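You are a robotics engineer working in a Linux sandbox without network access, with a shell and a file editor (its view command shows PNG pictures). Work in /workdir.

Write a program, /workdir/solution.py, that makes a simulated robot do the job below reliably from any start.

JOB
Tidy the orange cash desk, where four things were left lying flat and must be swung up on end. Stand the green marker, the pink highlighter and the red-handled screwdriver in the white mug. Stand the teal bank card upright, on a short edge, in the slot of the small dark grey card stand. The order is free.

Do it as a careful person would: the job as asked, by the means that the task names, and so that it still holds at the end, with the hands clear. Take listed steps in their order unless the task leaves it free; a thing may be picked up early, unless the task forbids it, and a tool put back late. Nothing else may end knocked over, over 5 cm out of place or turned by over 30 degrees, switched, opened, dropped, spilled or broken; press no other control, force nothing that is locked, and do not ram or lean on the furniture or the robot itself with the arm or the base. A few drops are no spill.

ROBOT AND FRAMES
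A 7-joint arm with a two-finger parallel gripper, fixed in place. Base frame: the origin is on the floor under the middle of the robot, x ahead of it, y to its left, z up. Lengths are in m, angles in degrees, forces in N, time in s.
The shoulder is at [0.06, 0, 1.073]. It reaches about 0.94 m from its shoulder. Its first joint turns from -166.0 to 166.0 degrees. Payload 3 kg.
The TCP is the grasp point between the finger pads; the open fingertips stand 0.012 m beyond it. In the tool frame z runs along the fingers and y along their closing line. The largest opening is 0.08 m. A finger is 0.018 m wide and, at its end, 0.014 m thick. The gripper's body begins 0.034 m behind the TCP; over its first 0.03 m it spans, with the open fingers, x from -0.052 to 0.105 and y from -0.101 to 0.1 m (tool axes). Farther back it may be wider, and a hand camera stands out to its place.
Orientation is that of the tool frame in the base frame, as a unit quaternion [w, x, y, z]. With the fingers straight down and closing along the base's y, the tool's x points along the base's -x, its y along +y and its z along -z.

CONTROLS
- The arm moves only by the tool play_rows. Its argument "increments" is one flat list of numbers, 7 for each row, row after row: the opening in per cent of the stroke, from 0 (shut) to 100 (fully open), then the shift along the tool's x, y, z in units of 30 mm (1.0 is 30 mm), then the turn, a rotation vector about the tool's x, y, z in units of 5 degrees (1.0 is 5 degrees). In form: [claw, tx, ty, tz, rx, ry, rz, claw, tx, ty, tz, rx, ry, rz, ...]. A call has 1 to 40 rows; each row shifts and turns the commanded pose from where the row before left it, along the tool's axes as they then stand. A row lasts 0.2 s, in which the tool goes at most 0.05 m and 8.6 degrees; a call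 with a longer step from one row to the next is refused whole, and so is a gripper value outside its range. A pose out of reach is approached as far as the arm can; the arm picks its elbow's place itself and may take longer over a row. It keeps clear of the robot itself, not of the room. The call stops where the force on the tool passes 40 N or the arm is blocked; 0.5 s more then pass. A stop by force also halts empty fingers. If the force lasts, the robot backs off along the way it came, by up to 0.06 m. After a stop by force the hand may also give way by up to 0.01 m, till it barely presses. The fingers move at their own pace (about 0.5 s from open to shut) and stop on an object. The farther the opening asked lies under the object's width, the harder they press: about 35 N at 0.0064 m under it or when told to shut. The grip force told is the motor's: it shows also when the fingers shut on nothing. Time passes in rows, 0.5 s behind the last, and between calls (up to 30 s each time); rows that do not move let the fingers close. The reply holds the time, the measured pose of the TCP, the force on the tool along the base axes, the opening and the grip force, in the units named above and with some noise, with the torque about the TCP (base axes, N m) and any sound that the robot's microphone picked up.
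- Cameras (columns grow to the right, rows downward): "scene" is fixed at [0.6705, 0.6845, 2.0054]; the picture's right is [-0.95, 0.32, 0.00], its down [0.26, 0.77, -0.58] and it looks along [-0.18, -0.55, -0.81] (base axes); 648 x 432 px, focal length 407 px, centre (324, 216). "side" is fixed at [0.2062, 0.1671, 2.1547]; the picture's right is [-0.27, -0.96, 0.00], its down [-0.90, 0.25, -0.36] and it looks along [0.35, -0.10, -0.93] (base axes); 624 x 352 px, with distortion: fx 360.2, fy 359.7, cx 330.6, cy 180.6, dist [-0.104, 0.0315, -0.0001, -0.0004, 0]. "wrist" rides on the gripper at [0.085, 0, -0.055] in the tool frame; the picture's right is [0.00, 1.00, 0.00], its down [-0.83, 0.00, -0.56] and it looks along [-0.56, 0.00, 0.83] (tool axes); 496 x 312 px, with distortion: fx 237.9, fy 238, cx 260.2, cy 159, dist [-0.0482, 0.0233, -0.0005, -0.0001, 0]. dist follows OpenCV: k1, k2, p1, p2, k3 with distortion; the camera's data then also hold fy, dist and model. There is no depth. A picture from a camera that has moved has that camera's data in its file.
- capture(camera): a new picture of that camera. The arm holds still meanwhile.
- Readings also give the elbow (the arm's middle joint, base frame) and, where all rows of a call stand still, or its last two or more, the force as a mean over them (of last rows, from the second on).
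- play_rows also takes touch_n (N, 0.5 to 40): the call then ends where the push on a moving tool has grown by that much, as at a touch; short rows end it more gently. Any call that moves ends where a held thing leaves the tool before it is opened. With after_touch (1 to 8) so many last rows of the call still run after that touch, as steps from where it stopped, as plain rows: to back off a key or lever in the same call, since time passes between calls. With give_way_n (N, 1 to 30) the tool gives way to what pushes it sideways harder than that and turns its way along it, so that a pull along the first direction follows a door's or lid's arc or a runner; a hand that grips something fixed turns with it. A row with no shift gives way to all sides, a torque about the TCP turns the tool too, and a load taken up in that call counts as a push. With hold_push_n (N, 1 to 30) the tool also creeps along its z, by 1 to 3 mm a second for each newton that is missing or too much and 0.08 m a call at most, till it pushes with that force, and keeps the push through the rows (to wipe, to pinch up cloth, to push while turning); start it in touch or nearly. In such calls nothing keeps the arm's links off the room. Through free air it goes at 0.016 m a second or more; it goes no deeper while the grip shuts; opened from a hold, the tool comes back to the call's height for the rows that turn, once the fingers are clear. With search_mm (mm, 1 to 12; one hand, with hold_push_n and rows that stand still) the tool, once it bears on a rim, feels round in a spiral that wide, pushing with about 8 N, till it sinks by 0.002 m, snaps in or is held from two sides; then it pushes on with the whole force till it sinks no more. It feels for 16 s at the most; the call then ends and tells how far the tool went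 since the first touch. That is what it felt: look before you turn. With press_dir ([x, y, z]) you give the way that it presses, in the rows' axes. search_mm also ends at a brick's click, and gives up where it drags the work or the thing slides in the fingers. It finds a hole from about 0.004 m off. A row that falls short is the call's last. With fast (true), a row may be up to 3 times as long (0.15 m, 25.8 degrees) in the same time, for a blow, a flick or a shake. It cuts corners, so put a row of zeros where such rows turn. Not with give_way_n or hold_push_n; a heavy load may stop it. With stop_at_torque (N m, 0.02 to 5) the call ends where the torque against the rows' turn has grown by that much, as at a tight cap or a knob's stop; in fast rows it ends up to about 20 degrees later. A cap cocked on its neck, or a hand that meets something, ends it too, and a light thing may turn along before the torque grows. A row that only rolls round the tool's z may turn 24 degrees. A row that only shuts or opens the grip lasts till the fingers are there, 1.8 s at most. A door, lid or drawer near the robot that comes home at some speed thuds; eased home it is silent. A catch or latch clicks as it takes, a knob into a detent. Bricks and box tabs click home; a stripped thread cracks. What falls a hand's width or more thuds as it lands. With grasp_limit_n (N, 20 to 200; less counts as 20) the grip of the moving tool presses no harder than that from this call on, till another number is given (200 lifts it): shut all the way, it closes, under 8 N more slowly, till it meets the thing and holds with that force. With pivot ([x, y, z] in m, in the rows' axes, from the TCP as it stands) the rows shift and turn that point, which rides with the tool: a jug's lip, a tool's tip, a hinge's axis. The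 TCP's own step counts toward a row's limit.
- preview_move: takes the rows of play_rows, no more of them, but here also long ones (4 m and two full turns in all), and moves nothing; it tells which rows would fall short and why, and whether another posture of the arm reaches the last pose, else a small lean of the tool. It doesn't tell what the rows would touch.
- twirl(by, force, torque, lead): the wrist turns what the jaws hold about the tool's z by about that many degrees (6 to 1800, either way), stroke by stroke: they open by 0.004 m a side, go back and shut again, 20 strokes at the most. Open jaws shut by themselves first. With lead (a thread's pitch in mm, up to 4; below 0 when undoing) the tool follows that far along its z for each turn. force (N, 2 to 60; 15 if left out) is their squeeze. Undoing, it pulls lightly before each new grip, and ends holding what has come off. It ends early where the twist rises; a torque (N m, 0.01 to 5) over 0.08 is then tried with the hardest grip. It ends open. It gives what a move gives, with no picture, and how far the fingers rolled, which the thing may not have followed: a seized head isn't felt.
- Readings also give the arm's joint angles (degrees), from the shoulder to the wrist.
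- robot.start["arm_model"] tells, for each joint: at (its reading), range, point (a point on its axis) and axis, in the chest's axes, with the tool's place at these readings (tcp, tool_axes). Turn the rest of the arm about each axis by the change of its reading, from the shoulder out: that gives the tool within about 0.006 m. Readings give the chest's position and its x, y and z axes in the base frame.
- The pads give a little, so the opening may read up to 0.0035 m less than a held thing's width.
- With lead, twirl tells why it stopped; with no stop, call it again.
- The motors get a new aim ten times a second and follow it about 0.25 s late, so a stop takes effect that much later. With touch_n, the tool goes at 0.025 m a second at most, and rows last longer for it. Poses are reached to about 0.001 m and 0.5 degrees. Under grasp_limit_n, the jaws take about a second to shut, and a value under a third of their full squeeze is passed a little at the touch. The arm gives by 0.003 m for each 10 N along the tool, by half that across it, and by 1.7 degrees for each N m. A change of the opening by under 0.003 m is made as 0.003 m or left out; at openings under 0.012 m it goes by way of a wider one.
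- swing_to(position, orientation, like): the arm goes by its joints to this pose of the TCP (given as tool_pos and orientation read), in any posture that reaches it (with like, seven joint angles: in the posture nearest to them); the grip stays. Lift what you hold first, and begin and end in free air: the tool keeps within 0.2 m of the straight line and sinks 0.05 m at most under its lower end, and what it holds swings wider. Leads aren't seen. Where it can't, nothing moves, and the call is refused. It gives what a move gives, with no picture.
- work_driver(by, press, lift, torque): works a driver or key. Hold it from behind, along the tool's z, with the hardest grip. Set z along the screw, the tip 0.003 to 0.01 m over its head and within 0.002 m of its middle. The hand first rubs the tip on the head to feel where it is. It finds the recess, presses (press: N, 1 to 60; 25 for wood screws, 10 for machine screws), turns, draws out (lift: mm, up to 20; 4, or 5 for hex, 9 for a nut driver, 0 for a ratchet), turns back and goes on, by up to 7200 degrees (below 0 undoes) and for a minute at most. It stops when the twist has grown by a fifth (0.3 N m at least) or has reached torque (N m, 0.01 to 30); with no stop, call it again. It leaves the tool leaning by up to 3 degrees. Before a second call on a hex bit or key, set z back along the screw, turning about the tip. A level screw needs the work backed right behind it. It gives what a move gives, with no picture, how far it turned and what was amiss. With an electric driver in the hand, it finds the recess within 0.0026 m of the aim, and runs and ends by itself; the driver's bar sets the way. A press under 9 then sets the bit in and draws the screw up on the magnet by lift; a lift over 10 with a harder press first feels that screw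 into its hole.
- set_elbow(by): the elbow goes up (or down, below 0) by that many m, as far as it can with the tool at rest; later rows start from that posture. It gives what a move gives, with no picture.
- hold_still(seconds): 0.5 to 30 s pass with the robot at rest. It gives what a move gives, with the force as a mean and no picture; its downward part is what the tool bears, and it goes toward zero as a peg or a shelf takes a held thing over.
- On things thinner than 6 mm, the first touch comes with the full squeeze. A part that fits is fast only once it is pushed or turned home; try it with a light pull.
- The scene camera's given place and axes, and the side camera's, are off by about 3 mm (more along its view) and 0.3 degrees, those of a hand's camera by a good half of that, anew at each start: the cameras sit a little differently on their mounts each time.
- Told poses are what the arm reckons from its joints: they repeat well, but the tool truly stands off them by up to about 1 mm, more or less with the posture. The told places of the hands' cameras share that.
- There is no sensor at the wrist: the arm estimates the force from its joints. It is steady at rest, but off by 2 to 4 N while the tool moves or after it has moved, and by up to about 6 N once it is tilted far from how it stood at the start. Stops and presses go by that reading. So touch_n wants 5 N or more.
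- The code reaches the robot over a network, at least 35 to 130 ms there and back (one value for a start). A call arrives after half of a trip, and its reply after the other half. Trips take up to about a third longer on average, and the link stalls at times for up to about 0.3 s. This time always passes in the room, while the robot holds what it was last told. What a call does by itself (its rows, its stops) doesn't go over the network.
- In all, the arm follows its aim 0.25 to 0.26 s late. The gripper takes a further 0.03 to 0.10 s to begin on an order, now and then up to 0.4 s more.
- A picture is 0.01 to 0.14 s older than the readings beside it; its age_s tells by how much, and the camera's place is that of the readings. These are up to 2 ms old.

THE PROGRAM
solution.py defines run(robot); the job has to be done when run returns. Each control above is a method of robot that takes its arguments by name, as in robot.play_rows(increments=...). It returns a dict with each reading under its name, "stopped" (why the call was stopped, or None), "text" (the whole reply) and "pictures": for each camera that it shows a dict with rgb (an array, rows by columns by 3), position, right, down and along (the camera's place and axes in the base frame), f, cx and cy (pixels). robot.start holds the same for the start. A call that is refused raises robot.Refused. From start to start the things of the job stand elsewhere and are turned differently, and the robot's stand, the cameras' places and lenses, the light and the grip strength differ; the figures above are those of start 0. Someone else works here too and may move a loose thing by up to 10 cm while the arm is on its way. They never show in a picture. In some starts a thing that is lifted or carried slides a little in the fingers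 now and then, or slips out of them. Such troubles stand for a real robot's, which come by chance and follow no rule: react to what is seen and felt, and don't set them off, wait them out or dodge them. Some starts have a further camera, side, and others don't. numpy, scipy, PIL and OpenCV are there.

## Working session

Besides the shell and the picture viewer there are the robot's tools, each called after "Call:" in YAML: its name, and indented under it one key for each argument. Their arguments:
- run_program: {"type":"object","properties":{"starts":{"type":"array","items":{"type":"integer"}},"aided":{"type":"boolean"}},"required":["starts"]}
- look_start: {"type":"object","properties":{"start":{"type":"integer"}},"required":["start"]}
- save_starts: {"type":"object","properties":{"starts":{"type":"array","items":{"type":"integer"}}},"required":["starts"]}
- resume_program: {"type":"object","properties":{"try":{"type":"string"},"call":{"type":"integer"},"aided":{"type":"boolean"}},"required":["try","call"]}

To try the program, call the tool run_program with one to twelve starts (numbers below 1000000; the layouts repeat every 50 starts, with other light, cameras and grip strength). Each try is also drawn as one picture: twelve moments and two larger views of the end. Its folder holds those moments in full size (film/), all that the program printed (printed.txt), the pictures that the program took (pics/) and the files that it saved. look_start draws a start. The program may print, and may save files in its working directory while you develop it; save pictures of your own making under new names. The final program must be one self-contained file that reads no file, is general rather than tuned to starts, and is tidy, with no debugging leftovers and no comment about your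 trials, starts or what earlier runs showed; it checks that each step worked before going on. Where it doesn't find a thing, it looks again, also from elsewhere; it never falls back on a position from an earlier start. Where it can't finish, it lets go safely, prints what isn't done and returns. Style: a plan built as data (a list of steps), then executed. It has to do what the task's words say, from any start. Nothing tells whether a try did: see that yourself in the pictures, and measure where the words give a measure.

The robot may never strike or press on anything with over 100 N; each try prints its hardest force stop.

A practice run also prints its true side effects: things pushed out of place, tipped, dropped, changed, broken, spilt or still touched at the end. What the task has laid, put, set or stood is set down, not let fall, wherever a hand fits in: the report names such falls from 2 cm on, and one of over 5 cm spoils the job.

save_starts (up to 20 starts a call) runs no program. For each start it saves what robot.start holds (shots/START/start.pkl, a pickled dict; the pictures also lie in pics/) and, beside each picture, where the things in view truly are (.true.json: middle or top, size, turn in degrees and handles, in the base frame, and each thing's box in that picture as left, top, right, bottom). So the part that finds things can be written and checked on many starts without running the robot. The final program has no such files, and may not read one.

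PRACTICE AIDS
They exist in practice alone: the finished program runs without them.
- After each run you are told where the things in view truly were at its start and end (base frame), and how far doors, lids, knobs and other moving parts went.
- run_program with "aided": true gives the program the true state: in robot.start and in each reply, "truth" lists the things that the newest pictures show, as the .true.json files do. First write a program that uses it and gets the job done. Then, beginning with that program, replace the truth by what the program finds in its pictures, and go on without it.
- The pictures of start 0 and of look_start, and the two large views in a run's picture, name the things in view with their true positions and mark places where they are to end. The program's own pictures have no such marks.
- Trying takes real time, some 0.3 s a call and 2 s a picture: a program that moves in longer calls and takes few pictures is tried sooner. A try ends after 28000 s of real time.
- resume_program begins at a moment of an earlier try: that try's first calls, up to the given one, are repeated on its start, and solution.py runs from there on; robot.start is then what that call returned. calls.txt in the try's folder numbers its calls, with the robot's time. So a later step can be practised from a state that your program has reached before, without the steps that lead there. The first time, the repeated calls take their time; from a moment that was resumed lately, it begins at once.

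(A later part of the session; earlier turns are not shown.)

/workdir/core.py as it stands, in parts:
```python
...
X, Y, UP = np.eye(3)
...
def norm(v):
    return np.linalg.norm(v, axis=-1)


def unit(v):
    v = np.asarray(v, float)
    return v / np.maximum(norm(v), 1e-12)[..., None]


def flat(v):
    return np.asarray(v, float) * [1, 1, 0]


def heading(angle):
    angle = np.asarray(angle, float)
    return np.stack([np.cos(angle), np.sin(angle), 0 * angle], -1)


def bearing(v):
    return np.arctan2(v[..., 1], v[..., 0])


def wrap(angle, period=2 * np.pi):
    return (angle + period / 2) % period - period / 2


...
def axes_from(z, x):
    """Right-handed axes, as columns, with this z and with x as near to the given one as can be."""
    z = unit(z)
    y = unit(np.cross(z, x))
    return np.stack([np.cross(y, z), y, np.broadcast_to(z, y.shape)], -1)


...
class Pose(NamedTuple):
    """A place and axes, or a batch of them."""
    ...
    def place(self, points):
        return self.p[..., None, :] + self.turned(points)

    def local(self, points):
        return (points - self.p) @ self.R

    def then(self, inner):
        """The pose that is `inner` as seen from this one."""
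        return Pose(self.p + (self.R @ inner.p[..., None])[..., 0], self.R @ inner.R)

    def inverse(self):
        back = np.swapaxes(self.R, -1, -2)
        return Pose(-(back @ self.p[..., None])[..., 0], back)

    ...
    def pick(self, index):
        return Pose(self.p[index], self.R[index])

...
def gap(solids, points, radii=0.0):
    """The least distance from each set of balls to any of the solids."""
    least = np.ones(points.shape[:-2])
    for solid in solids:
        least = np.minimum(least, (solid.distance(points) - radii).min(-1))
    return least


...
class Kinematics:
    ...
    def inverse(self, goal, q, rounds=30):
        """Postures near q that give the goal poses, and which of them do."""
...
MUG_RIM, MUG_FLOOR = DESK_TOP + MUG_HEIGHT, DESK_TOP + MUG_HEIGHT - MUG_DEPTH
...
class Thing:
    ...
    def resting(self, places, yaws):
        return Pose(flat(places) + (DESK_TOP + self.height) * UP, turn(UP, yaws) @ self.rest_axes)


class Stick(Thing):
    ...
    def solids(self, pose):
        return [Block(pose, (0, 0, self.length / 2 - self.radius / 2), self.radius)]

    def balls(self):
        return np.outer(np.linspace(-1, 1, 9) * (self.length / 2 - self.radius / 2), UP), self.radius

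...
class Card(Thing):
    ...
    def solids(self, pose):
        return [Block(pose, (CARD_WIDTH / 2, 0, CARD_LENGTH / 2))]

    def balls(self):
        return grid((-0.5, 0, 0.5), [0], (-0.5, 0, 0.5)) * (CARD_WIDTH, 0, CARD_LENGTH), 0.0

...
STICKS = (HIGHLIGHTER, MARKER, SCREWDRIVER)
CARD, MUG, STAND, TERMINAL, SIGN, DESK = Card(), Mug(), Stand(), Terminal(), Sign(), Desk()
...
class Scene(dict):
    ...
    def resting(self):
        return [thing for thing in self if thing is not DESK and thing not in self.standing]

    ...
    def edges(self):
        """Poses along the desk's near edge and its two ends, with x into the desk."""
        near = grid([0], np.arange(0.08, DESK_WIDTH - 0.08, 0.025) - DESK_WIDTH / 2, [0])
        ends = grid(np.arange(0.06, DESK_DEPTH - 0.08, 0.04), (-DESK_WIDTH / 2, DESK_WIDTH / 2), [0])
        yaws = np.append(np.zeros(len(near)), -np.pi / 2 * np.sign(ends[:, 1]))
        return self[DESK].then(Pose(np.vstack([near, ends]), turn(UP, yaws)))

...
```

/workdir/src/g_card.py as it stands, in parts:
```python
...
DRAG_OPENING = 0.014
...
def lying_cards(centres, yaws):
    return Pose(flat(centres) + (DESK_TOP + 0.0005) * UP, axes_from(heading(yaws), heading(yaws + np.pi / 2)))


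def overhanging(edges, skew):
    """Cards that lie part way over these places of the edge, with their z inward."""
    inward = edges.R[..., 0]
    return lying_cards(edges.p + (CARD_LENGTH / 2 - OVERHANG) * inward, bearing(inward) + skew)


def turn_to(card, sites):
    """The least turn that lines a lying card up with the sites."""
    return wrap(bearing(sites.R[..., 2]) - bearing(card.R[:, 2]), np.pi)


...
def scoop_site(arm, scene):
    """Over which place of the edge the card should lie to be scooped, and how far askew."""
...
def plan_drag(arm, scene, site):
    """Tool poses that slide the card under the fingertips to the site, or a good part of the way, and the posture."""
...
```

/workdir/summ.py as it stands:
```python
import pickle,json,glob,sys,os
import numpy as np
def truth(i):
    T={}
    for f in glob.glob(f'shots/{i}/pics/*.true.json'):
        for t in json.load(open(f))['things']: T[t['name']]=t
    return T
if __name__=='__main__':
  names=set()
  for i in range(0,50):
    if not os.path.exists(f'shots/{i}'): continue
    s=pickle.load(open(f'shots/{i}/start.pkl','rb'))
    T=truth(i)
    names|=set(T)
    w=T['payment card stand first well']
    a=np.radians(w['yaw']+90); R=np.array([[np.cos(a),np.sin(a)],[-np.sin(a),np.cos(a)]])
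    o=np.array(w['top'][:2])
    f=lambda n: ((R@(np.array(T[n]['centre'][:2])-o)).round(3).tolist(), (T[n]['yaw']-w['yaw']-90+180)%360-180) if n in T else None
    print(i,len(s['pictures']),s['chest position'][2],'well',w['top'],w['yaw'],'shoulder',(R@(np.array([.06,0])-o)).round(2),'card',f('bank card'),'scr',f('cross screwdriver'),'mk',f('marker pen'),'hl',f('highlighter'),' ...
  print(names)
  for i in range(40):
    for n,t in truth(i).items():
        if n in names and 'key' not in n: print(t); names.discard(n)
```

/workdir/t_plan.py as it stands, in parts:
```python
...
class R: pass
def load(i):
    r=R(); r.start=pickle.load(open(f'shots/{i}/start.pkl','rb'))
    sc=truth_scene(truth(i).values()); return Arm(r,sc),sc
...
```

```bash
cd /workdir && cat src/h_job.py
```

```text
# ---------------------------------------------------------------- the steps

class Job:
    """Each step checks its own outcome and raises a Setback where that is not as it should be."""

    def __init__(self, robot):
        self.scene = Scene()
        self.arm = Arm(robot, self.scene)
        self.eyes = Eyes(robot, self.arm, self.scene)

    def survey(self, desk):
        self.eyes.calibrate()
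        self.eyes.survey()
        if TERMINAL not in self.scene or SIGN not in self.scene:
            raise Setback(f"cannot make out all that is on the {desk.name}")

    def locate(self, thing):
        """Notes what was moved meanwhile, then measures where the thing is to go and where it lies."""
        self.eyes.moved_things()
        if thing is CARD:
            self.eyes.find(STAND)
            if CARD not in self.scene:
                self.eyes.look_at_slot()
        else:
            self.eyes.look_into_mug()
            if thing not in self.scene.standing:
                self.eyes.find(thing)

    def grasp(self, stick, grasp, posture):
        arm = self.arm
        arm.grip(stick_opening(stick))
        self.come_down(stick, grasp, posture)
        arm.grip(0)
        if abs(arm.width - 2 * stick.radius + 0.001) > 0.0045:
            arm.grip(stick_opening(stick))
            raise Setback(f"the fingers missed the {stick.name}")
        arm.take(stick, grasp.inverse().then(self.scene[stick]))
        arm.back_out()
        self.need_load(stick)

    def come_down(self, thing, goal, posture):
        """Brings the hand down to a lying thing, making sure on the way that nothing was moved."""
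        arm = self.arm
        arm.swing(posture)
        self.need_all_in_place()
        if thing is CARD and self.scene.propped(thing):
            arm.feel(goal)
            if norm(arm.tool.p - goal.p) < 0.03:
                return
        elif arm.feel(goal.moved(0.025 * UP)):
            self.eyes.confirm(thing)
            if arm.feel(goal):
                return
        raise Setback(f"something is in the way above the {thing.name}")

    def need_all_in_place(self):
        for thing in self.eyes.moved_things():
            raise Setback(f"the {thing.name} was moved")

    def need_load(self, thing):
        if self.arm.load is not thing:
            raise Setback(f"the {thing.name} slipped out of the fingers")

    def push(self, stick):
        arm = self.arm
        start, stop, posture = plan_push(arm, self.scene, stick)
        arm.grip(0)
        arm.swing(posture)
        self.need_all_in_place()
        if arm.feel(start):
            arm.feel(stop)
        arm.haven = arm.tool.moved(0.06 * UP + 0.004 * unit(start.p - stop.p))
        arm.back_out()

    def pick_up(self, stick):
        """Takes the stick by one end. Where it lies too awkwardly for that, it is first brought to a better place."""
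        for _ in range(4):
            pick = plan_end_pick(self.arm, self.scene, stick)
            if pick:
                return self.grasp(stick, *pick)
            pick = plan_any_pick(self.arm, self.scene, stick, self.scene[stick])
            if pick:
                self.grasp(stick, *pick)
                self.set_down()
            else:
                self.push(stick)
            self.eyes.find(stick)
        raise Setback(f"found no way to take the {stick.name} to the mug")

    def set_down(self):
        """Sets what the hand holds down on a free part of the desk."""
        arm = self.arm
        spot, posture = (plan_squaring if arm.load is CARD else plan_laying)(arm, self.scene)
        arm.swing(posture)
        arm.feel(spot)
        if arm.load:
            arm.release(0.03)
        arm.back_out()

    def stand_in_mug(self, stick):
        arm, scene = self.arm, self.scene
        self.need_all_in_place()
        for _ in range(3):
            chain, cost = mug_seats(arm, scene, stick, arm.hold.pick(None).pick([0] * 3000))
            best, posture = arm.choose(chain, cost, 1, f"stand the {stick.name} in the mug")
            arm.swing(posture)
            self.need_load(stick)
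            if not self.eyes.stick_has_slid():
                break
        _, entry, seat, clear = (poses.pick(best) for poses in chain)
        for goal, slack in ((entry, 0.006), (seat.moved(-0.005 * UP), 0.022)):
            self.need_load(stick)
            arm.feel(goal, 0.55 * slack)
            self.need_all_in_place()
            if norm(arm.tool.p - goal.p) > slack:
                raise Setback(f"the {stick.name} met something on its way into the mug")
        # Resting against the rim already, it does not topple and skid when it is let go.
        arm.move(arm.aim.moved(flat(seat.p - arm.tool.p)))
        self.need_load(stick)
        arm.release(stick_opening(stick))
        scene.standing.add(stick)
        arm.haven = clear
        arm.back_out(arm.aim.ahead(-0.025))

    def check_mug(self, stick):
        self.eyes.look_into_mug()
        if stick not in self.scene.standing:
            raise Setback(f"the {stick.name} does not stand in the mug")

    def slide_over_edge(self, card):
        """Slides the card under the fingertips until one end sticks out over the desk's edge."""
        arm, scene, site = self.arm, self.scene, None
        arm.grip(DRAG_OPENING)
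        for _ in range(10):
            view = self.eyes.find(card)
            place, skew = site = site or scoop_site(arm, scene)
            self.eyes.measure_edge(view, scene.edges().pick(place))
            edge = scene.edges().pick(place)
            goal = overhanging(edge, skew)
            scene[card] = lying_cards(scene[card].p, bearing(goal.R[:, 2]) - turn_to(scene[card], goal))
            inward, along, _ = (scene[card].p - goal.p) @ edge.R
            if -0.004 < inward < 0.0025 and abs(along) < 0.008 and goal.angle_to(scene[card]) < 0.07:
                return
            press, stop, posture = plan_drag(arm, scene, goal)
            self.come_down(card, press.moved(0.002 * UP), posture)
            arm.drag(press, stop)
        raise Setback("the card does not follow the fingers")

    def scoop_up(self, card):
        """Slips one finger under the card's free end, raises that end till it lies along the pads, and grips."""
        arm, scene = self.arm, self.scene
        lying = scene[card]
        _, pitch, side, posture = plan_scoop(arm, scene, lying.pick(None), np.zeros(1))
        _, under, _, taken = scoop_chain(lying, pitch, side)
        opening = scoop_opening(pitch)
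        arm.grip(opening)
        arm.swing(posture)
        self.need_all_in_place()
        if not arm.feel(under, 0.005):
            raise Setback("the fingers met something at the desk's edge")
        arm.haven = taken
        arm.move(*[scoop_pose(lying, pitch, side, raised, opening) for raised in np.linspace(0, pitch, 7)], pace=0.004)
        narrowing = [*np.arange(opening, 0.012, -0.004), 0.012, 0]
        arm.follow([(scoop_pose(lying, pitch, side, pitch, width), width) for width in narrowing], 0.003)
        arm.grip(0)
        arm.take(card, Pose((CARD_LENGTH / 2 - 0.003) * UP, np.eye(3)))
        arm.move(taken, pace=0.01)
        views = self.eyes.fixed_views()
        held = fit(card, views, arm.tool.then(arm.hold).ahead(-0.005), (0.003, 0.003, 0.006), shifted)
        left = fit(card, views, lying, (0.003, 0.003, 0.05))
        if left.score > card.sure and evidence(card, views, left.pose) > evidence(card, views, held.pose) + 0.2:
            arm.load, scene[card] = None, left.pose
            arm.grip(opening)
            raise Setback("the card stayed on the desk")

    def square_up(self, card):
        """Carries the card low to near the stand, lets it settle on its edge there, grips it anew and measures it."""
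        arm = self.arm
        spot, posture = plan_squaring(arm, self.scene)
        way, first_posture = plan_low_carry(arm, self.scene, spot, posture)
        arm.swing(first_posture)
        self.need_all_in_place()
        if not arm.glide(way):
            arm.swing(posture)
        arm.feel(spot, 0.02)
        self.need_load(card)
        if norm(arm.tool.p - spot.p) > CARD_LENGTH + FINGERTIP - CARD_HOLD:
            raise Setback("the card did not come down on the desk")
        arm.grip(0.012)
        arm.feel(spot)
        arm.grip(0)
        arm.move(spot.moved(0.015 * UP), pace=0.005)
        arm.hold = self.eyes.measure_hold()
        if not arm.hold or arm.width < 0.0005:
            arm.load = None
            arm.feel(spot)
            arm.grip(0.03)
            raise Setback("the card is not in the fingers")
        arm.back_out()

    def stand_in_slot(self, card):
        arm, scene = self.arm, self.scene
        way = corner_first(self.find_slot(), arm.hold)
        arm.haven = way[-1].ahead(-0.035)
        arm.back_out(arm.aim.moved(0.015 * UP))
        if not arm.feel(way[0]):
            raise Setback("the card met something above the slot")
        slip = arm.settle(way[0], CARD_HOLD * UP + CARD_WIDTH / 2 * X)
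        for pose in (*way[1:], way[-1].ahead(0.024)):
            if not arm.feel(pose.moved(slip), 0.005):
                break
        self.need_load(card)
        if arm.tool.ahead(CARD_HOLD).p[2] > SLOT_FLOOR + 0.014:
            raise Setback("the card did not go down the slot")
        arm.release(0.03)
        scene.standing.add(card)
        arm.haven = arm.aim.ahead(-0.07)
        arm.back_out()

    def find_slot(self):
        """Brings the card just beside the slot and measures that: z is down, x along it as the tool's."""
        arm, scene = self.arm, self.scene
        for _ in range(3):
            yaw = bearing(arm.tool.R[:, 0])
            yaw += wrap(bearing(scene[STAND].R[:, 0]) - yaw, np.pi)
            beside = upright_tool(scene[STAND].p + (STAND_HEIGHT + 0.008) * UP + 0.008 * heading(yaw + np.pi / 2), yaw)
            chain = [pose.pick(None) for pose in (beside.moved(0.015 * UP), beside.moved(-0.04 * UP))]
            arm.swing(arm.choose(chain, np.zeros(1), 30, "reach the stand")[1])
            arm.feel(beside)
            self.need_load(CARD)
            expected, sighting = scene[STAND], search_slot(self.eyes.view(), scene[STAND])
            if sighting.score > SLOT.sure:
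                scene[STAND] = sighting.pose
                yaw += wrap(bearing(sighting.pose.R[:, 0]) - yaw, np.pi)
                if norm(sighting.pose.p - expected.p) < 0.004:
                    return Pose(sighting.pose.p + STAND_HEIGHT * UP, axes_from(-UP, heading(yaw)))
            arm.back_out()
            if sighting.score <= SLOT.sure:
                self.eyes.find(STAND)
        raise Setback("cannot see the slot")

    def check_slot(self, card):
        self.eyes.look_at_slot()
        if card not in self.scene.standing:
            raise Setback("the card does not stand in the slot")

    def check_all(self, _):
        """A last look into the mug, which leaves the hand clear of everything."""
        self.eyes.moved_things()
        self.eyes.look_into_mug()

    def recover(self, let_go):
        """Backs out to free air. A load is then set down, or with a stick in hand the mug is measured anew."""
        self.arm.back_out()
        if self.arm.load and let_go:
            self.set_down()
        elif self.arm.load in STICKS:
            self.eyes.look_into_mug()


# ---------------------------------------------------------------- the plan

MOST_SETBACKS = 7


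class Step(NamedTuple):
    action: Callable
    thing: Thing
    loaded: bool = False
    check: bool = False


def make_plan(things):
    plan = []
    for thing in things:
        if thing is CARD:
            plan += [Step(Job.locate, CARD), Step(Job.slide_over_edge, CARD), Step(Job.scoop_up, CARD),
                     Step(Job.square_up, CARD, loaded=True), Step(Job.stand_in_slot, CARD, loaded=True),
                     Step(Job.check_slot, CARD, check=True)]
        else:
            plan += [Step(Job.locate, thing), Step(Job.pick_up, thing), Step(Job.stand_in_mug, thing, loaded=True),
                     Step(Job.check_mug, thing, check=True)]
    return plan + [Step(Job.check_all, MUG)]


def execute(plan, job, troubles):
    """Runs the steps. After a setback a thing's steps start over, or go on from the carry while it is still held."""
    setbacks, at = Counter(), 0
    while at < len(plan):
        step = plan[at]
        at += 1
        if setbacks[step.thing] == MOST_SETBACKS or (step.thing in job.scene.standing and not step.check):
            continue
        try:
            if job.arm.load and not step.loaded:
                job.set_down()
            step.action(job, step.thing)
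        except troubles as trouble:
            print(f"{step.thing.name}, {step.action.__name__}: {trouble}")
            setbacks[step.thing] += 1
            try:
                regrasp = step.thing in STICKS and (setbacks[step.thing] % 3 == 0 or not step.loaded)
                job.recover(let_go=regrasp or setbacks[step.thing] == MOST_SETBACKS)
            except troubles as further:
                print(f"while backing out: {further}")
            held = job.arm.load is step.thing
            at = next(i for i, other in enumerate(plan) if other.thing is step.thing and other.loaded == held)


def run(robot):
    job, things = Job(robot), [*STICKS, CARD]
    plan = [Step(Job.survey, DESK)] + make_plan(things)
    for _ in range(2):
        execute(plan, job, (Setback, robot.Refused))
        left = [thing for thing in things if thing not in job.scene.standing]
        if not left:
            print("All four things stand where they should.")
            return
        plan = make_plan(left)
    print("Not done: " + ", ".join(thing.name for thing in left))
```

```bash
cd /workdir && cat src/d_arm.py && cat src/c_things.py
```

```text
# ---------------------------------------------------------------- moving the arm

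class Options(NamedTuple):
    """Ways to go through a chain of poses: the candidate each belongs to, its first and last posture, its cost."""
    index: np.ndarray
    first: np.ndarray
    last: np.ndarray
    cost: np.ndarray


def travel(a, b):
    """The cost of going from one posture to another."""
    return ((a - b) ** 2 * (0.3, 0.2, 0.3, 0.1, 0.12, 0.1, 0.06)).sum(-1)


class Arm:
    """Moves the robot. `hold` is the load's pose in the tool frame; `haven` is a free pose straight back from here."""

    def __init__(self, robot, scene):
        self.robot, self.scene, self.model = robot, scene, Kinematics(robot.start)
        self.opening = STROKE
        self.load = self.hold = None
        self.read(robot.start)
        self.haven = self.tool

    def read(self, reply, aim=None):
        """Takes in the readings. Rows go on from the pose that was aimed at, or else from the measured one."""
        self.tool = Pose(np.array(reply["tool_pos"]), Rotation.from_quat(np.roll(reply["orientation"], -1)).as_matrix())
        self.q = np.radians(reply["joint angles"])
        self.width, self.stopped = reply["gripper_width"], reply.get("stopped")
        if "left the tool" in (self.stopped or "") or (self.load in STICKS and self.width < 0.003):
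            self.load = None
        arrived = (aim is not None and not self.stopped
                   and norm(self.tool.p - aim.p) < 0.004 and self.tool.angle_to(aim) < 0.04)
        self.aim = aim if arrived else self.tool
        return arrived

    def follow(self, path, pace=0.02, **guards):
        """Goes along (pose, opening) pairs, by `pace` metres a row at most, and tells whether it arrived."""
        rows, here = [], self.aim
        for goal, self.opening in path:
            start = here
            count = int(np.ceil(max(norm(goal.p - start.p) / pace, start.angle_to(goal) / min(0.13, 15 * pace), 1e-9)))
            for share in np.arange(1, count + 1) / count:
                there = start.towards(goal, share)
                step = here.inverse().then(there)
                spin = Rotation.from_matrix(step.R).as_rotvec(degrees=True)
                rows.append([100 * self.opening / STROKE, *step.p / 0.03, *spin / 5])
                here = there
        for first in range(0, len(rows), 40):
            reply = self.robot.play_rows(increments=np.ravel(rows[first:first + 40]).tolist(), **guards)
            if reply["stopped"]:
                break
        return self.read(reply, here)

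    def move(self, *poses, pace=0.02, **guards):
        if not self.follow([(pose, self.opening) for pose in poses], pace, **guards):
            raise Setback(f"the hand did not get where it should ({self.stopped or 'it fell short'})")

    def feel(self, goal, slack=0.004):
        """Goes slowly till it touches; tells whether it came within `slack`. An early touch has to be felt twice."""
        last_touch = None
        while True:
            self.follow([(goal, self.opening)], 0.003, touch_n=5.5)
            near = norm(self.tool.p - goal.p) < slack
            if near or not self.stopped or (last_touch is not None and last_touch - norm(self.tool.p - goal.p) < 0.003):
                return near
            last_touch = norm(self.tool.p - goal.p)

    def back_out(self, *via):
        """Goes to the haven, which it need not meet exactly."""
        if norm(self.tool.p - self.haven.p) > 0.003:
            self.follow([(pose, self.opening) for pose in (*via, self.haven)], 0.008)
        if norm(self.tool.p - self.haven.p) > 0.02:
            raise Setback(f"the hand could not back out ({self.stopped or 'it fell short'})")

    def grip(self, opening):
        self.follow([(self.aim, opening)])

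    def settle(self, pose, point):
        """Brings a point of the tool exactly to its place in the pose, and gives the shift of the aim that took."""
        shift = np.zeros(3)
        for _ in range(4):
            self.move(pose.moved(shift + 0.003 * UP), pose.moved(shift), pace=0.003)
            miss = flat(pose.place(point) - self.tool.place(point))[0]
            if norm(miss) < 0.0005:
                break
            shift += 0.8 * miss
        return shift + 0.2 * miss

    def drag(self, press, stop):
        """Bears lightly on the desk from one pose to the other, and lifts off again."""
        self.follow([(self.aim, self.opening)] * 4, hold_push_n=5)
        self.aim = press
        self.follow([(pose, self.opening) for pose in (press, press, stop)], 0.003, hold_push_n=5)
        self.aim = self.tool
        self.follow([(self.tool.moved(0.012 * UP), self.opening)], 0.004)
        self.aim = self.tool
        self.haven = self.tool.moved(0.05 * UP)
        self.follow([(self.haven, self.opening)], 0.01)

    def take(self, thing, hold):
        self.load, self.hold = thing, hold
        del self.scene[thing]

    def release(self, opening):
        self.scene[self.load], self.load = self.tool.then(self.hold), None
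        self.grip(opening)

    def hand_room(self, tools):
        """How far the hand and its load keep from everything at these poses."""
        solids = self.scene.solids()
        least = gap(solids, tools.place(hand_points(self.opening)))
        if self.load:
            centres, radius = self.load.balls()
            least = np.minimum(least, gap(solids + MAST, tools.then(self.hold).place(centres), radius))
        return least

    def clearance(self, q):
        return np.minimum(self.model.link_gap(q, self.scene.solids()), self.hand_room(self.model.forward(q)[0]))

    def options(self, chain, usable, tries=1):
        """Postures for the usable candidates of a chain of batched poses, which the tool passes in straight moves."""
        index = np.repeat(np.flatnonzero(usable), tries)
        q = self.model.seeds(chain[0].p[index])
        q[RANDOM.random(len(q)) < 0.2] = self.q
        solids, first, cost = self.scene.solids(), None, np.zeros(len(q))
        for poses in chain:
            after, ok = self.model.inverse(poses.pick(index), q)
            room = self.model.link_gap(after, solids)
            ok &= room > 0.012
            if first is None:
                first = after
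            else:
                ok &= np.abs(after - q).max(1, initial=0) < 0.7
            cost = np.maximum(cost, self.model.strain(after) + 30 * np.maximum(0, 0.04 - room))
            index, q, first, cost = index[ok], after[ok], first[ok], cost[ok]
        return Options(index, first, q, cost)

    def choose(self, chain, cost, tries=1, purpose="get there"):
        """The cheapest candidate that the arm can go through, and the posture in which it begins."""
        found = self.options(chain, np.isfinite(cost), tries)
        if not len(found.index):
            raise Setback(f"found no way to {purpose}")
        best = np.argmin(found.cost + cost[found.index] + travel(found.first, self.q))
        return found.index[best], found.first[best]

    def route(self, goal):
        """Postures that lead to the goal through free air, with any load kept low and well over the desk."""
        shares = np.linspace(0, 1, 5)[:, None]
        straight = self.q + shares * (goal - self.q)
        count = 4 * int(2 + np.abs(goal - self.q).max() * 1.5) + 1
        blend = np.maximum(0, 1 - 4 * np.abs(np.linspace(0, 1, count)[:, None] - shares.T))
        ends = self.clearance(np.array([self.q, goal]))
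        places = self.model.forward(np.array([self.q, goal]))[0].p

        def bent(bends):
            return np.clip(straight + np.pad(bends.reshape(-1, 3, 7), ((0, 0), (1, 1), (0, 0))),
                           np.minimum(self.model.low, straight), np.maximum(self.model.high, straight))

        def judge(bends):
            q = (blend @ bent(bends)).reshape(-1, 7)
            tools = self.model.forward(q)[0]
            track = tools.p.reshape(-1, count, 3)
            wanted = np.minimum(0.05, (ends + 0.2 * norm(track[:, :, None] - places)).min(2))
            lack = (wanted - self.clearance(q).reshape(-1, count)).max(1)
            cost = 150 * np.maximum(0, lack) + norm(np.diff(track, axis=1)).sum(1) + 0.03 * (bends ** 2).sum(1)
            if self.load:
                carried = tools.then(self.hold).p.reshape(-1, count, 3)
                cost += (6 * np.maximum(0, 0.16 - self.scene.inland(carried)) + 2 * carried[..., 2]).mean(1)
            return cost, lack

        best = np.zeros((1, 21))
        cost, lack = judge(best)
        for attempt, spread in enumerate((0.3, 0.2, 0.1, 0.5, 0.3, 0.2, 0.1, 0.5, 0.3, 0.1)):
            if lack[0] < 0.008 and (attempt >= 3 or count < 16 or not self.load):
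                break
            bends = RANDOM.normal(size=(30, 1, 7)) * [[0.75], [1], [0.75]] + 0.3 * RANDOM.normal(size=(30, 3, 7))
            trials = np.vstack([best, best + spread * RANDOM.random((30, 1)) * bends.reshape(30, 21)])
            costs, lacks = judge(trials)
            best, lack = trials[[costs.argmin()]], lacks[[costs.argmin()]]
        if lack[0] > 0.02:
            raise Setback("found no free way for the arm")
        knots = bent(best)[0]
        return knots[1:] if best.any() else knots[-1:]

    def swing(self, goal):
        """Goes by the joints to a posture."""
        knots = [self.q, *self.route(goal)]
        for start, stop in zip(knots, knots[1:]):
            (self.carry if self.load else self.stroke)(start, stop)

    def glide(self, poses):
        """Takes the tool slowly through free poses, with the elbow left to itself, and tells whether it arrived."""
        load = self.load
        arrived = self.follow([(pose, self.opening) for pose in poses])
        self.haven = self.aim
        if self.load is not load or "force" in (self.stopped or ""):
            raise Setback(f"the move was cut short ({self.stopped or 'the fingers are empty'})")
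        return arrived

    def trace(self, start, stop):
        """Glides along the tool's track in a swing from one posture to the next."""
        steps = 2 + int(np.abs(stop - start).max() / 0.3)
        tools = self.model.forward(np.linspace(start, stop, steps + 1)[1:])[0]
        return self.glide([tools.pick(i) for i in range(steps)])

    def carry(self, start, stop):
        """Takes the load slowly from one posture to the next, and brings the elbow back in line as it strays."""
        knots = np.linspace(start, stop, 2 + int(np.abs(stop - start).max() / 0.45))
        for here, there in zip(knots, knots[1:]):
            if not self.trace(here, there) or np.abs(self.q - there).max() > 0.08:
                self.stroke(self.q, there)

    def stroke(self, start, stop):
        """Swings from one posture to the next; a swing that is wide, or is refused, is made in two halves."""
        # With the upper arm upright two joints share one axis, so that a swing has no definite end posture.
        if abs(stop[1]) < 0.1 and self.trace(start, stop):
            return
        aim, span = self.model.forward(stop)[0].pick(0), np.degrees(np.abs(stop - start).max())
        if span < 55:
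            try:
                reply = self.robot.swing_to(position=aim.p.tolist(), like=np.degrees(stop).tolist(),
                                            orientation=np.roll(Rotation.from_matrix(aim.R).as_quat(), 1).tolist())
            except self.robot.Refused:
                if span < 5:
                    raise
            else:
                arrived = self.read(reply, aim)
                self.haven = self.aim
                if not arrived:
                    raise Setback(f"the arm did not finish its swing ({self.stopped or 'it fell short'})")
                return
        self.stroke(start, (start + stop) / 2)
        self.stroke((start + stop) / 2, stop)


# ---------------------------------------------------------------- the things: their sizes, shapes and looks

DESK_TOP = 1.11
DESK_DEPTH, DESK_WIDTH, DESK_SLAB = 0.6, 0.944, 0.06
SHOWCASE_TOP = 1.05
MUG_RADIUS, MUG_BORE, MUG_HANDLE, MUG_HEIGHT, MUG_DEPTH = 0.039, 0.035, 0.077, 0.095, 0.0885
MUG_RIM, MUG_FLOOR = DESK_TOP + MUG_HEIGHT, DESK_TOP + MUG_HEIGHT - MUG_DEPTH
CARD_LENGTH, CARD_WIDTH = 0.086, 0.054
SLOT_LENGTH, SLOT_WIDTH, STAND_HEIGHT, STAND_BASE = 0.056, 0.0033, 0.042, 0.012
SLOT_TOP, SLOT_FLOOR = DESK_TOP + STAND_HEIGHT, DESK_TOP + STAND_BASE


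class Marks(NamedTuple):
    """Points where a colour should end, going outward by the given offsets; without offsets, where it should be."""
    colour: str
    weight: float
    points: np.ndarray
    outward: np.ndarray = None


def staggered(offsets):
    """Long offsets draw a fit in from afar, short ones make it exact."""
    return offsets * np.resize([0.1, 1.0, 0.25, 0.05, 0.55], offsets.shape[-2])[:, None]


def rectangle(half_x, half_y, count=10):
    along = np.linspace(-0.85, 0.85, count)
    points = np.vstack([grid((-1, 1), along, [0]), grid((-1, 1), along, [0])[:, [1, 0, 2]]])
    return points * (half_x, half_y, 0), np.trunc(points)


def circle(radius):
    outward = heading(np.linspace(0, 2 * np.pi, 45, endpoint=False))
    return radius * outward, outward


def silhouette(poses, eye, outline, low, high, reach):
    """Points and offsets on the edge of an upright body: at its foot on the near side, at its top on the far side."""
    points, outward = poses.place(outline[0]), poses.turned(outline[1])
    near = ((eye - points) * outward).sum(-1, keepdims=True) > 0
    return points + np.where(near, low, high) * UP, staggered(reach * outward)


def box(pose, x, y, z):
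    """The block that spans these ranges along the pose's axes."""
    spans = np.array([x, y, z])
    return Block(Pose(pose.place(spans.mean(1))[0], pose.R), np.ptp(spans, axis=1) / 2)


class Thing:
    """Its pose is at the middle of its foot unless told otherwise. It counts as seen from the score `sure` on."""
    name, colour, sure, turns = "", "", 0.35, 8
    anchor, height, rest_axes = np.zeros(3), 0.0, np.eye(3)

    def resting(self, places, yaws):
        return Pose(flat(places) + (DESK_TOP + self.height) * UP, turn(UP, yaws) @ self.rest_axes)


class Stick(Thing):
    """A pen or screwdriver. Its pose is at its middle, with z along it; `heads` are the ends that may point up."""
    rest_axes, sure, sure_in_mug = axes_from(X, Y), 0.3, 0.22

    def __init__(self, name, colour, heads, bands):
        self.name, self.colour, self.heads, self.bands = name, colour, heads, np.array(bands)
        self.length, self.radius = np.ptp(self.bands[:, :2]), self.bands[:, 2].max()
        self.anchor, self.height = self.bands[self.bands[:, 2].argmax(), :2].mean() * UP, self.radius
        self.body = self.bands[self.bands[:, 2] > self.radius / 2, :2].ravel()[[0, -1]]
        self.coloured, self.plain = self.bands[self.bands[:, 3] > 0], self.bands[self.bands[:, 3] == 0]

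    def solids(self, pose):
        return [Block(pose, (0, 0, self.length / 2 - self.radius / 2), self.radius)]

    def balls(self):
        return np.outer(np.linspace(-1, 1, 9) * (self.length / 2 - self.radius / 2), UP), self.radius

    def marks(self, poses, eye):
        axis = poses.R[:, None, :, 2]

        def sides(bands):
            spots = np.vstack([grid((-radius, radius), np.arange(a + 0.002, b, 0.004)) for a, b, radius, _ in bands])
            centres = poses.place(spots[:, 1:] * UP)
            outward = spots[:, :1] * unit(np.cross(axis, centres - eye))
            return centres + outward, staggered(outward)

        def ends(spots):
            spots = np.repeat(spots, 5, 0)
            centres = poses.place(spots[:, :1] * UP)
            sight = unit(centres - eye)
            slant = (axis * sight).sum(-1, keepdims=True)
            outward = spots[:, 1:] * unit(axis - slant * sight)
            return centres + np.abs(slant) * outward, staggered(0.7 * outward)

        coloured, plain, (first, last) = self.coloured, self.plain, self.bands[[0, -1]]
        return [Marks(self.colour, 0.5, *sides(coloured)),
                Marks(self.colour, 0.2, *ends(np.vstack([coloured[:, [0, 2]] * (1, -1), coloured[:, [1, 2]]]))),
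                Marks("white", 0.4 * np.diff(plain[:, :2]).sum() / self.length, *sides(plain)),
                Marks("cool", 0.25, *sides(self.bands)),
                Marks("cool", 0.05, *ends([(first[0], -first[2]), (last[1], last[2])]))]


class Card(Thing):
    """Its pose is at its middle, with z along its length and y across its faces."""
    name, colour, sure = "teal bank card", "teal", 0.3
    height, rest_axes = 0.0005, axes_from(X, Y)
    anchor = np.array([0.015, 0, 0.01])

    def solids(self, pose):
        return [Block(pose, (CARD_WIDTH / 2, 0, CARD_LENGTH / 2))]

    def balls(self):
        return grid((-0.5, 0, 0.5), [0], (-0.5, 0, 0.5)) * (CARD_WIDTH, 0, CARD_LENGTH), 0.0

    def marks(self, poses, eye):
        outline = [part[:, [0, 2, 1]] for part in rectangle(CARD_WIDTH / 2, CARD_LENGTH / 2, 20)]
        edge = silhouette(poses, eye, outline, 0, 0, 0.008)
        return [Marks("teal", 0.8, *edge), Marks("cool", 0.2, *edge)]


class Mug(Thing):
    """Its x points to its handle."""
    name, colour, sure, turns = "white mug", "cool", 0.4, 2
    anchor = 0.07 * UP

    def solids(self, pose):
        return [Drum(flat(pose.p) + MUG_RIM * UP, MUG_RADIUS), box(pose, (0, MUG_HANDLE), (-0.008, 0.008), (0, 0.088))]

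    def marks(self, poses, eye):
        return [Marks("cool", 0.5, *silhouette(poses, eye, circle(MUG_RADIUS), 0.002, MUG_HEIGHT, 0.012)),
                Marks("pale", 0.15, poses.place(circle(MUG_BORE + 0.002)[0]) + MUG_HEIGHT * UP),
                Marks("shade", 0.3, *silhouette(poses, eye, circle(MUG_BORE), MUG_HEIGHT, MUG_HEIGHT, 0.003))]


class Handle(Thing):
    """The mug, known by the bow of its handle alone."""

    def marks(self, poses, eye):
        radial = heading(np.repeat(np.linspace(-1.2, 1.4, 15), 2))[:, [0, 2, 1]]
        centres, along = poses.place((0.045, 0, 0.054) + 0.027 * radial), poses.turned(np.cross(radial, Y))
        outward = np.resize([-0.0055, 0.0055], (30, 1)) * unit(np.cross(along, centres - eye))
        return [Marks("cool", 0.35, centres + outward, outward / 2), Marks("cool", 0.65, centres)]


class Stand(Thing):
    """Its x runs along its slot."""
    name, colour, sure = "card stand", "dark", 0.5
    anchor = 0.01 * UP

    def solids(self, pose):
        return [box(pose, (-0.04, 0.04), (-0.025, 0.025), (0, STAND_BASE)),
                box(pose, (-0.0315, 0.0315), (-0.0055, 0.0055), (0, STAND_HEIGHT))]

    def marks(self, poses, eye):
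        return [Marks("dark", 1.0, *silhouette(poses, eye, rectangle(0.04, 0.025), 0, STAND_BASE, 0.012))]


class Slot(Thing):
    """The stand, known by the mouth of its slot alone."""
    name, sure = "slot of the card stand", 0.4

    def marks(self, poses, eye):
        points, outward = rectangle(SLOT_LENGTH / 2, SLOT_WIDTH / 2, 20)
        points[:40, 1] /= 2
        return [Marks("black", 1.0, *silhouette(poses, eye, (points, outward), STAND_HEIGHT, STAND_HEIGHT, 0.0016))]


class Terminal(Thing):
    """Its x runs from its keys to its card reader."""
    name, colour = "card terminal", "dark"
    anchor = np.array([0.08, 0, 0.03])

    def solids(self, pose):
        return [box(pose, (-0.11, 0.11), (-0.05, 0.05), (0, 0.04)),
                box(pose, (-0.094, 0.006), (-0.037, 0.037), (0, 0.0465)),
                box(pose, (0.067, 0.085), (-0.035, 0.035), (0, 0.062))]

    def marks(self, poses, eye):
        return [Marks("dark", 0.85, *silhouette(poses, eye, rectangle(0.11, 0.05, 15), 0.002, 0.038, 0.015)),
                Marks("pale", 0.15, poses.place(grid((0.028, 0.042), np.linspace(-0.03, 0.03, 5), [0.04])))]


class Sign(Thing):
    """Its x runs along its board."""
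    name, colour = "sign", "cool"
    anchor = 0.01 * UP

    def solids(self, pose):
        return [box(pose, (-0.07, 0.07), (-0.03, 0.03), (0, 0.01)),
                box(pose, (-0.07, 0.07), (-0.005, 0.005), (0, 0.086))]

    def marks(self, poses, eye):
        return [Marks("dark", 0.8, *silhouette(poses, eye, rectangle(0.07, 0.03), 0, 0.006, 0.012)),
                Marks("pale", 0.2, poses.place(grid(np.linspace(-0.05, 0.05, 6), [0], (0.02, 0.075))))]


class Desk(Thing):
    """Its pose is at the middle of the top's edge that faces the robot, with x into the desk."""
    name = "orange desk"

    def solids(self, pose):
        half, lower = DESK_WIDTH / 2, SHOWCASE_TOP - DESK_TOP
        showcases = [box(pose, (-1.2, -0.02), (0.148, 0.62), (-1, lower)),
                     box(pose, (0, 0.7), (-1.6, -half), (-1, lower))]
        return [box(pose, (0, DESK_DEPTH), (-half, half), (-1, 0))] + showcases

    def spots(self, spacing):
        x, y = (np.arange(spacing / 2, size, spacing) for size in (DESK_DEPTH, DESK_WIDTH))
        return grid(x, y - DESK_WIDTH / 2, [0])

    def marks(self, poses, eye):
        middles = poses.moved(DESK_DEPTH / 2 * poses.R[..., 0])
        outline = rectangle(DESK_DEPTH / 2, DESK_WIDTH / 2, 40)
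        return [Marks("orange", 0.6, *silhouette(middles, eye, outline, -DESK_SLAB, 0, 0.04)),
                Marks("orange", 0.4, poses.place(self.spots(0.07)))]


class DeskEdge(Thing):
    """A stretch of the desk's edge, about its pose."""
    name = "edge of the desk"

    def marks(self, poses, eye):
        points = grid([0], np.linspace(-0.16, 0.16, 80), [0])
        return [Marks("orange", 1.0, *silhouette(poses, eye, (points, 0 * points - X), -DESK_SLAB, 0, 0.006))]


class Pads(Thing):
    """The seams between the dark pads and the white fingers of the open gripper. Its pose is the tool's."""
    name, sure = "finger pads", 0.7

    def marks(self, poses, eye):
        seam = np.vstack([np.linspace((0.0102, 0.0086, 0.0085), (0.0102, 0.0086, -0.003), 10),
                          np.linspace((0.0085, 0.0072, -0.0052), (-0.0055, 0.0076, -0.0048), 10)]) + STROKE / 2 * Y
        seams = np.vstack([seam, seam * (1, -1, 1)])
        outward = np.sign(seams[:, 1:2]) * poses.R[:, None, :, 1]
        return [Marks("black", 1.0, poses.place(seams), staggered(0.002 * outward))]


class CardEdge(Thing):
    """The held card as the hand camera sees it: edge on, as a dark line that ends at its lower corner."""
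    name, sure = "edge of the card", 0.1

    def marks(self, poses, eye):
        def line(start, stop):
            points = poses.place(grid([CARD_WIDTH / 2], [0], CARD_LENGTH / 2 + np.linspace(start, stop, 40)))
            aside = np.resize([0.001, -0.001], (40, 1)) * poses.R[:, None, :, 1]
            return points + 1.38 * aside, aside

        return [Marks("unlit", 0.1, *line(-0.04, 0)), Marks("unlit", 0.5, *line(-0.008, 0.0017)),
                Marks("unlit", -0.55, *line(0.0017, 0.012))]


# A band runs along a stick: from, to, its radius, and whether it has the stick's colour.
MARKER = Stick("green marker", "green", (1, -1),
               ((-0.0675, -0.06, 0.008, 1), (-0.06, 0.021, 0.0083, 0), (0.021, 0.0675, 0.009, 1)))
HIGHLIGHTER = Stick("pink highlighter", "pink", (1, -1), ((-0.061, -0.055, 0.008, 0), (-0.055, 0.061, 0.0083, 1)))
SCREWDRIVER = Stick("red-handled screwdriver", "red", (-1,),
                    ((-0.0715, -0.064, 0.007, 0), (-0.064, 0.016, 0.0073, 1), (0.016, 0.0715, 0.0025, 0)))
STICKS = (HIGHLIGHTER, MARKER, SCREWDRIVER)
CARD, MUG, STAND, TERMINAL, SIGN, DESK = Card(), Mug(), Stand(), Terminal(), Sign(), Desk()
CARD_EDGE, HANDLE, SLOT, DESK_EDGE, PADS = CardEdge(), Handle(), Slot(), DeskEdge(), Pads()


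class Scene(dict):
    """Where each thing was seen last, and which things stand where they should. What the hand holds is not in it."""

    def __init__(self):
        super().__init__()
        self.standing = set()

    def __missing__(self, thing):
        raise Setback(f"the place of the {thing.name} is not known")

    def resting(self):
        return [thing for thing in self if thing is not DESK and thing not in self.standing]

    def solids(self, but=()):
        return [solid for thing, pose in self.items() if thing not in but for solid in thing.solids(pose)]

    def propped(self, thing):
        """Whether the thing lies so close to another that it may rest on it."""
        centres, radius = thing.balls()
        return gap(self.solids(but=[thing, DESK]), self[thing].place(centres), radius) < 0.004

    def edges(self):
        """Poses along the desk's near edge and its two ends, with x into the desk."""
        near = grid([0], np.arange(0.08, DESK_WIDTH - 0.08, 0.025) - DESK_WIDTH / 2, [0])
        ends = grid(np.arange(0.06, DESK_DEPTH - 0.08, 0.04), (-DESK_WIDTH / 2, DESK_WIDTH / 2), [0])
        yaws = np.append(np.zeros(len(near)), -np.pi / 2 * np.sign(ends[:, 1]))
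        return self[DESK].then(Pose(np.vstack([near, ends]), turn(UP, yaws)))

    def inland(self, points):
        """How far the points are from the nearest edge of the desk; below zero they are beyond it."""
        x, y, _ = np.moveaxis(self[DESK].local(points), -1, 0)
        return np.minimum(np.minimum(x, DESK_DEPTH - x), DESK_WIDTH / 2 - np.abs(y))
```

```bash
cd /workdir && cat t_plan.py | head -60 && cat > t_mc7.py <<'EOF'
from t_plan import *
rng=np.random.default_rng(int(sys.argv[1])); C=Counter()
box_=eval(sys.argv[3]) if len(sys.argv)>3 else ((0.02,-0.45,0),(0.09,-0.33,0))
for n in range(int(sys.argv[2])):
    i=rng.integers(40); arm,sc=load(i)
    if len(sc)<9: continue
    for o in STICKS:
        out=heading(rng.uniform(-3,3)); ax=unit(0.2*out+UP)
        sc[o]=Pose(flat(sc[MUG].p)+0.008*out+MUG_FLOOR*UP+o.length/2*ax,axes_from(ax,X)); sc.standing.add(o)
    for _ in range(500):
        pose=CARD.resting(sc[DESK].place(rng.uniform(*box_))[0],rng.uniform(-3,3))
        if gap(sc.solids(but=[CARD,DESK,*STICKS]),pose.place(CARD.balls()[0]))>0: sc[CARD]=pose; break
    def where(p): return '(%.3f %.3f %.0f)'%(*sc[DESK].local(p.p)[:2],np.degrees(wrap(bearing(p.R[:,2])-bearing(sc[DESK].R[:,0]),np.pi)))
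    t0=time.process_time(); out=[]; head=f'{i} stand %.0f '%np.degrees(wrap(bearing(sc[STAND].R[:,0])-bearing(sc[DESK].R[:,0]),np.pi))+where(sc[CARD])
    try:
        site=None; arm.opening=DRAG_OPENING; k=0
        for k in range(10):
            site=site or scoop_site(arm,sc); goal=overhanging(sc.edges().pick(site[0]),site[1]); sc[CARD]=lying_cards(sc[CARD].p,bearing(goal.R[:,2])-turn_to(sc[CARD],goal))
            if norm(goal.p-sc[CARD].p)<0.002: break
            a,b,q=plan_drag(arm,sc,goal); sc[CARD]=b.then(a.inverse().then(sc[CARD])); out.append(where(sc[CARD]))
        else: out.append('FAIL')
        out.append(f'{k} drags to {where(goal)}')
    except Setback as e: out.append('FAIL '+str(e))
    print(head,*out,'%.0fs'%(time.process_time()-t0),flush=True)
EOF
(timeout 500 python3 t_mc7.py 1 12 > /tmp/a1.txt 2>&1 &) ; timeout 500 python3 t_mc7.py 2 12 > /tmp/a2.txt 2>&1; sleep 20; cat /tmp/a1.txt /tmp/a2.txt
```

```text
import pickle,time,sys
exec(open('core.py').read()); exec(open('devtruth.py').read())
from summ import truth
np.set_printoptions(suppress=True,linewidth=200,precision=3)
class R: pass
def load(i):
    r=R(); r.start=pickle.load(open(f'shots/{i}/start.pkl','rb'))
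    sc=truth_scene(truth(i).values()); return Arm(r,sc),sc
if __name__=='__main__':
  for i in map(int,sys.argv[1:]):
    arm,sc=load(i); out=[]
    for s in STICKS:
        if s not in sc or MUG not in sc: out.append('-'); continue
        t=time.time(); p=best_pick(plan_end_pick,arm,sc,s)
        out.append('None' if p is None else '%.1f o%.0f t%.0f q4 %.0f %.0fs'%(p.cost,p.opening*1000,np.degrees(np.arcsin(p.tool.R[2,0])),np.degrees(p.posture[3]),time.time()-t))
        sc.pop(s)
    print(i,' | '.join(out),flush=True)
18 stand -90 (0.042 -0.399 -31) (0.039 -0.428 -45) (0.068 -0.448 -62) (0.041 -0.434 -66) (0.084 -0.452 -56) (0.045 -0.433 -67) (0.074 -0.446 -58) (0.042 -0.444 -76) (0.082 -0.450 -67) (0.044 -0.446 -73) (0.077 -0.439 -72) FAIL 9 drags to (0.220 -0.458 -90) 12s
20 stand -90 (0.058 -0.410 -68) (0.060 -0.458 -70) 1 drags to (0.060 -0.458 -70) 3s
4 stand -90 (0.038 -0.360 -5) (0.021 -0.414 -27) (0.060 -0.458 -70) 2 drags to (0.060 -0.458 -70) 4s
18 stand -90 (0.056 -0.436 -85) (0.024 -0.443 -89) (0.053 -0.449 88) (0.024 -0.441 78) (0.052 -0.451 88) (0.023 -0.442 88) (0.052 -0.446 88) (0.044 -0.414 -87) (0.060 -0.442 87) (0.022 -0.450 86) (0.052 -0.439 88) FAIL 9 drags to (0.220 -0.458 -90) 12s
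14 stand -90 (0.052 -0.443 -59) (0.026 -0.423 -51) (0.057 -0.442 -57) (0.086 -0.448 -48) (0.054 -0.446 -56) (0.085 -0.449 -51) (0.051 -0.433 -48) (0.080 -0.442 -45) (0.044 -0.443 -44) (0.090 -0.450 -59) (0.063 -0.433 -69) FAIL 9 drags to (0.220 -0.458 -90) 12s
24 stand -90 (0.056 -0.389 -76) (0.044 -0.434 88) (0.035 -0.400 -86) (0.048 -0.451 -63) (0.089 -0.450 -56) (0.061 -0.435 -59) (0.031 -0.448 -57) (0.062 -0.446 -51) (0.041 -0.421 -56) (0.082 -0.452 -39) (0.050 -0.450 -56) FAIL 9 drags to (0.220 -0.458 -90) 12s
21 stand -90 (0.076 -0.427 -58) (0.060 -0.458 -70) 1 drags to (0.060 -0.458 -70) 3s
32 stand -90 (0.039 -0.449 76) (0.053 -0.423 80) (0.063 -0.450 -84) (0.052 -0.415 -88) (0.071 -0.438 -80) (0.041 -0.451 -82) (0.085 -0.442 -59) (0.046 -0.433 -84) (0.073 -0.441 -67) (0.043 -0.441 -84) (0.041 -0.413 -72) FAIL 9 drags to (0.220 -0.458 -90) 12s
16 stand -90 (0.046 -0.412 70) (0.055 -0.436 84) (0.028 -0.446 -80) (0.064 -0.449 -78) (0.045 -0.427 89) (0.022 -0.449 -84) (0.061 -0.442 -73) (0.023 -0.439 -77) (0.053 -0.448 -78) (0.046 -0.414 -78) (0.063 -0.438 -85) FAIL 9 drags to (0.220 -0.458 -90) 12s
33 stand -90 (0.049 -0.437 -41) (0.085 -0.451 -48) (0.051 -0.440 -54) (0.089 -0.449 -33) (0.063 -0.446 -18) (0.102 -0.449 -24) (0.072 -0.438 -20) (0.105 -0.449 -18) (0.061 -0.448 -36) (0.093 -0.450 -37) (0.063 -0.441 -54) FAIL 9 drags to (0.220 -0.458 -90) 11s
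0 stand -90 (0.034 -0.330 -84) (0.040 -0.371 -83) (0.034 -0.344 85) (0.022 -0.366 -79) (0.026 -0.324 -86) (0.034 -0.355 -77) (0.029 -0.304 -52) (0.039 -0.334 -47) (0.035 -0.364 -51) (0.026 -0.323 -30) (0.032 -0.359 -32) FAIL 9 drags to (0.014 0.033 -20) 12s
29 stand -90 (0.069 -0.435 -27) (0.043 -0.445 -39) (0.084 -0.450 -21) (0.055 -0.432 -34) (0.085 -0.441 -22) (0.046 -0.445 -28) (0.080 -0.443 -28) (0.050 -0.437 -46) (0.097 -0.448 -47) (0.046 -0.438 -53) (0.082 -0.447 -63) FAIL 9 drags to (0.220 -0.458 -90) 11s
33 stand -90 (0.039 -0.371 60) (0.022 -0.433 57) (0.060 -0.440 58) (0.026 -0.449 51) (0.063 -0.448 60) (0.027 -0.432 65) (0.049 -0.394 82) (0.050 -0.443 89) (0.024 -0.415 79) (0.047 -0.433 73) (0.022 -0.452 86) FAIL 9 drags to (0.220 -0.458 -90) 12s
10 stand -90 (0.033 -0.408 -46) (0.023 -0.448 -69) (0.060 -0.458 -90) 2 drags to (0.060 -0.458 -90) 4s
35 stand -90 (0.051 -0.343 -67) (0.025 -0.357 -51) (0.060 -0.458 -90) 2 drags to (0.060 -0.458 -90) 4s
31 stand -90 (0.069 -0.395 -65) (0.039 -0.412 -60) (0.060 -0.458 -70) 2 drags to (0.060 -0.458 -70) 5s
17 stand -90 (0.049 -0.426 70) (0.021 -0.416 80) (0.044 -0.437 79) (0.023 -0.409 81) (0.063 -0.447 -90) (0.043 -0.419 83) (0.042 -0.450 83) (0.054 -0.417 83) (0.059 -0.451 -81) (0.025 -0.447 79) (0.061 -0.448 -88) FAIL 9 drags to (0.220 -0.458 80) 12s
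15 stand -90 (0.036 -0.367 68) (0.066 -0.442 -63) (0.040 -0.418 -75) (0.061 -0.442 -77) (0.025 -0.450 -82) (0.069 -0.433 -65) (0.045 -0.452 -76) (0.075 -0.448 -73) (0.046 -0.443 -72) (0.100 -0.446 -44) (0.064 -0.450 -44) FAIL 9 drags to (0.220 -0.458 80) 12s
31 stand -90 (0.041 -0.449 46) (0.072 -0.449 43) (0.042 -0.450 34) (0.042 -0.422 21) (0.023 -0.451 11) (0.052 -0.441 14) (0.023 -0.452 15) (0.047 -0.434 14) (0.021 -0.452 8) (0.304 -0.444 7) (0.276 -0.378 40) FAIL 9 drags to (0.220 -0.458 80) 12s
11 stand -90 (0.042 -0.444 -46) (0.081 -0.451 -30) (0.053 -0.435 -37) (0.084 -0.449 -36) (0.061 -0.438 -21) (0.091 -0.446 -18) (0.066 -0.436 -32) (0.040 -0.451 -37) (0.090 -0.451 -36) (0.063 -0.439 -46) (0.090 -0.452 -55) FAIL 9 drags to (0.220 -0.458 -90) 11s
31 stand -90 (0.051 -0.414 -74) (0.070 -0.433 -62) (0.041 -0.443 -77) (0.071 -0.439 -76) (0.029 -0.434 90) (0.066 -0.436 -79) (0.036 -0.439 -79) (0.067 -0.434 -67) (0.042 -0.451 -59) (0.092 -0.448 -52) (0.058 -0.437 -73) FAIL 9 drags to (0.220 -0.458 -90) 11s
20 stand -90 (0.035 -0.382 30) (0.041 -0.430 46) (0.059 -0.450 64) (0.023 -0.435 73) (0.062 -0.447 -90) (0.020 -0.450 -86) (0.064 -0.446 -87) (0.041 -0.425 -85) (0.065 -0.446 -68) (0.095 -0.451 -49) (0.065 -0.449 -38) FAIL 9 drags to (0.220 -0.458 -90) 12s
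33 stand -90 (0.047 -0.396 -69) (0.060 -0.458 -70) 1 drags to (0.060 -0.458 -70) 3s
7 stand -90 (0.069 -0.440 30) (0.036 -0.449 30) (0.050 -0.423 40) (0.049 -0.452 49) (0.079 -0.451 46) (0.043 -0.445 57) (0.029 -0.418 64) (0.053 -0.452 77) (0.023 -0.451 73) (0.064 -0.451 -87) (0.028 -0.441 80) FAIL 9 drags to (0.220 -0.458 80) 11s
```

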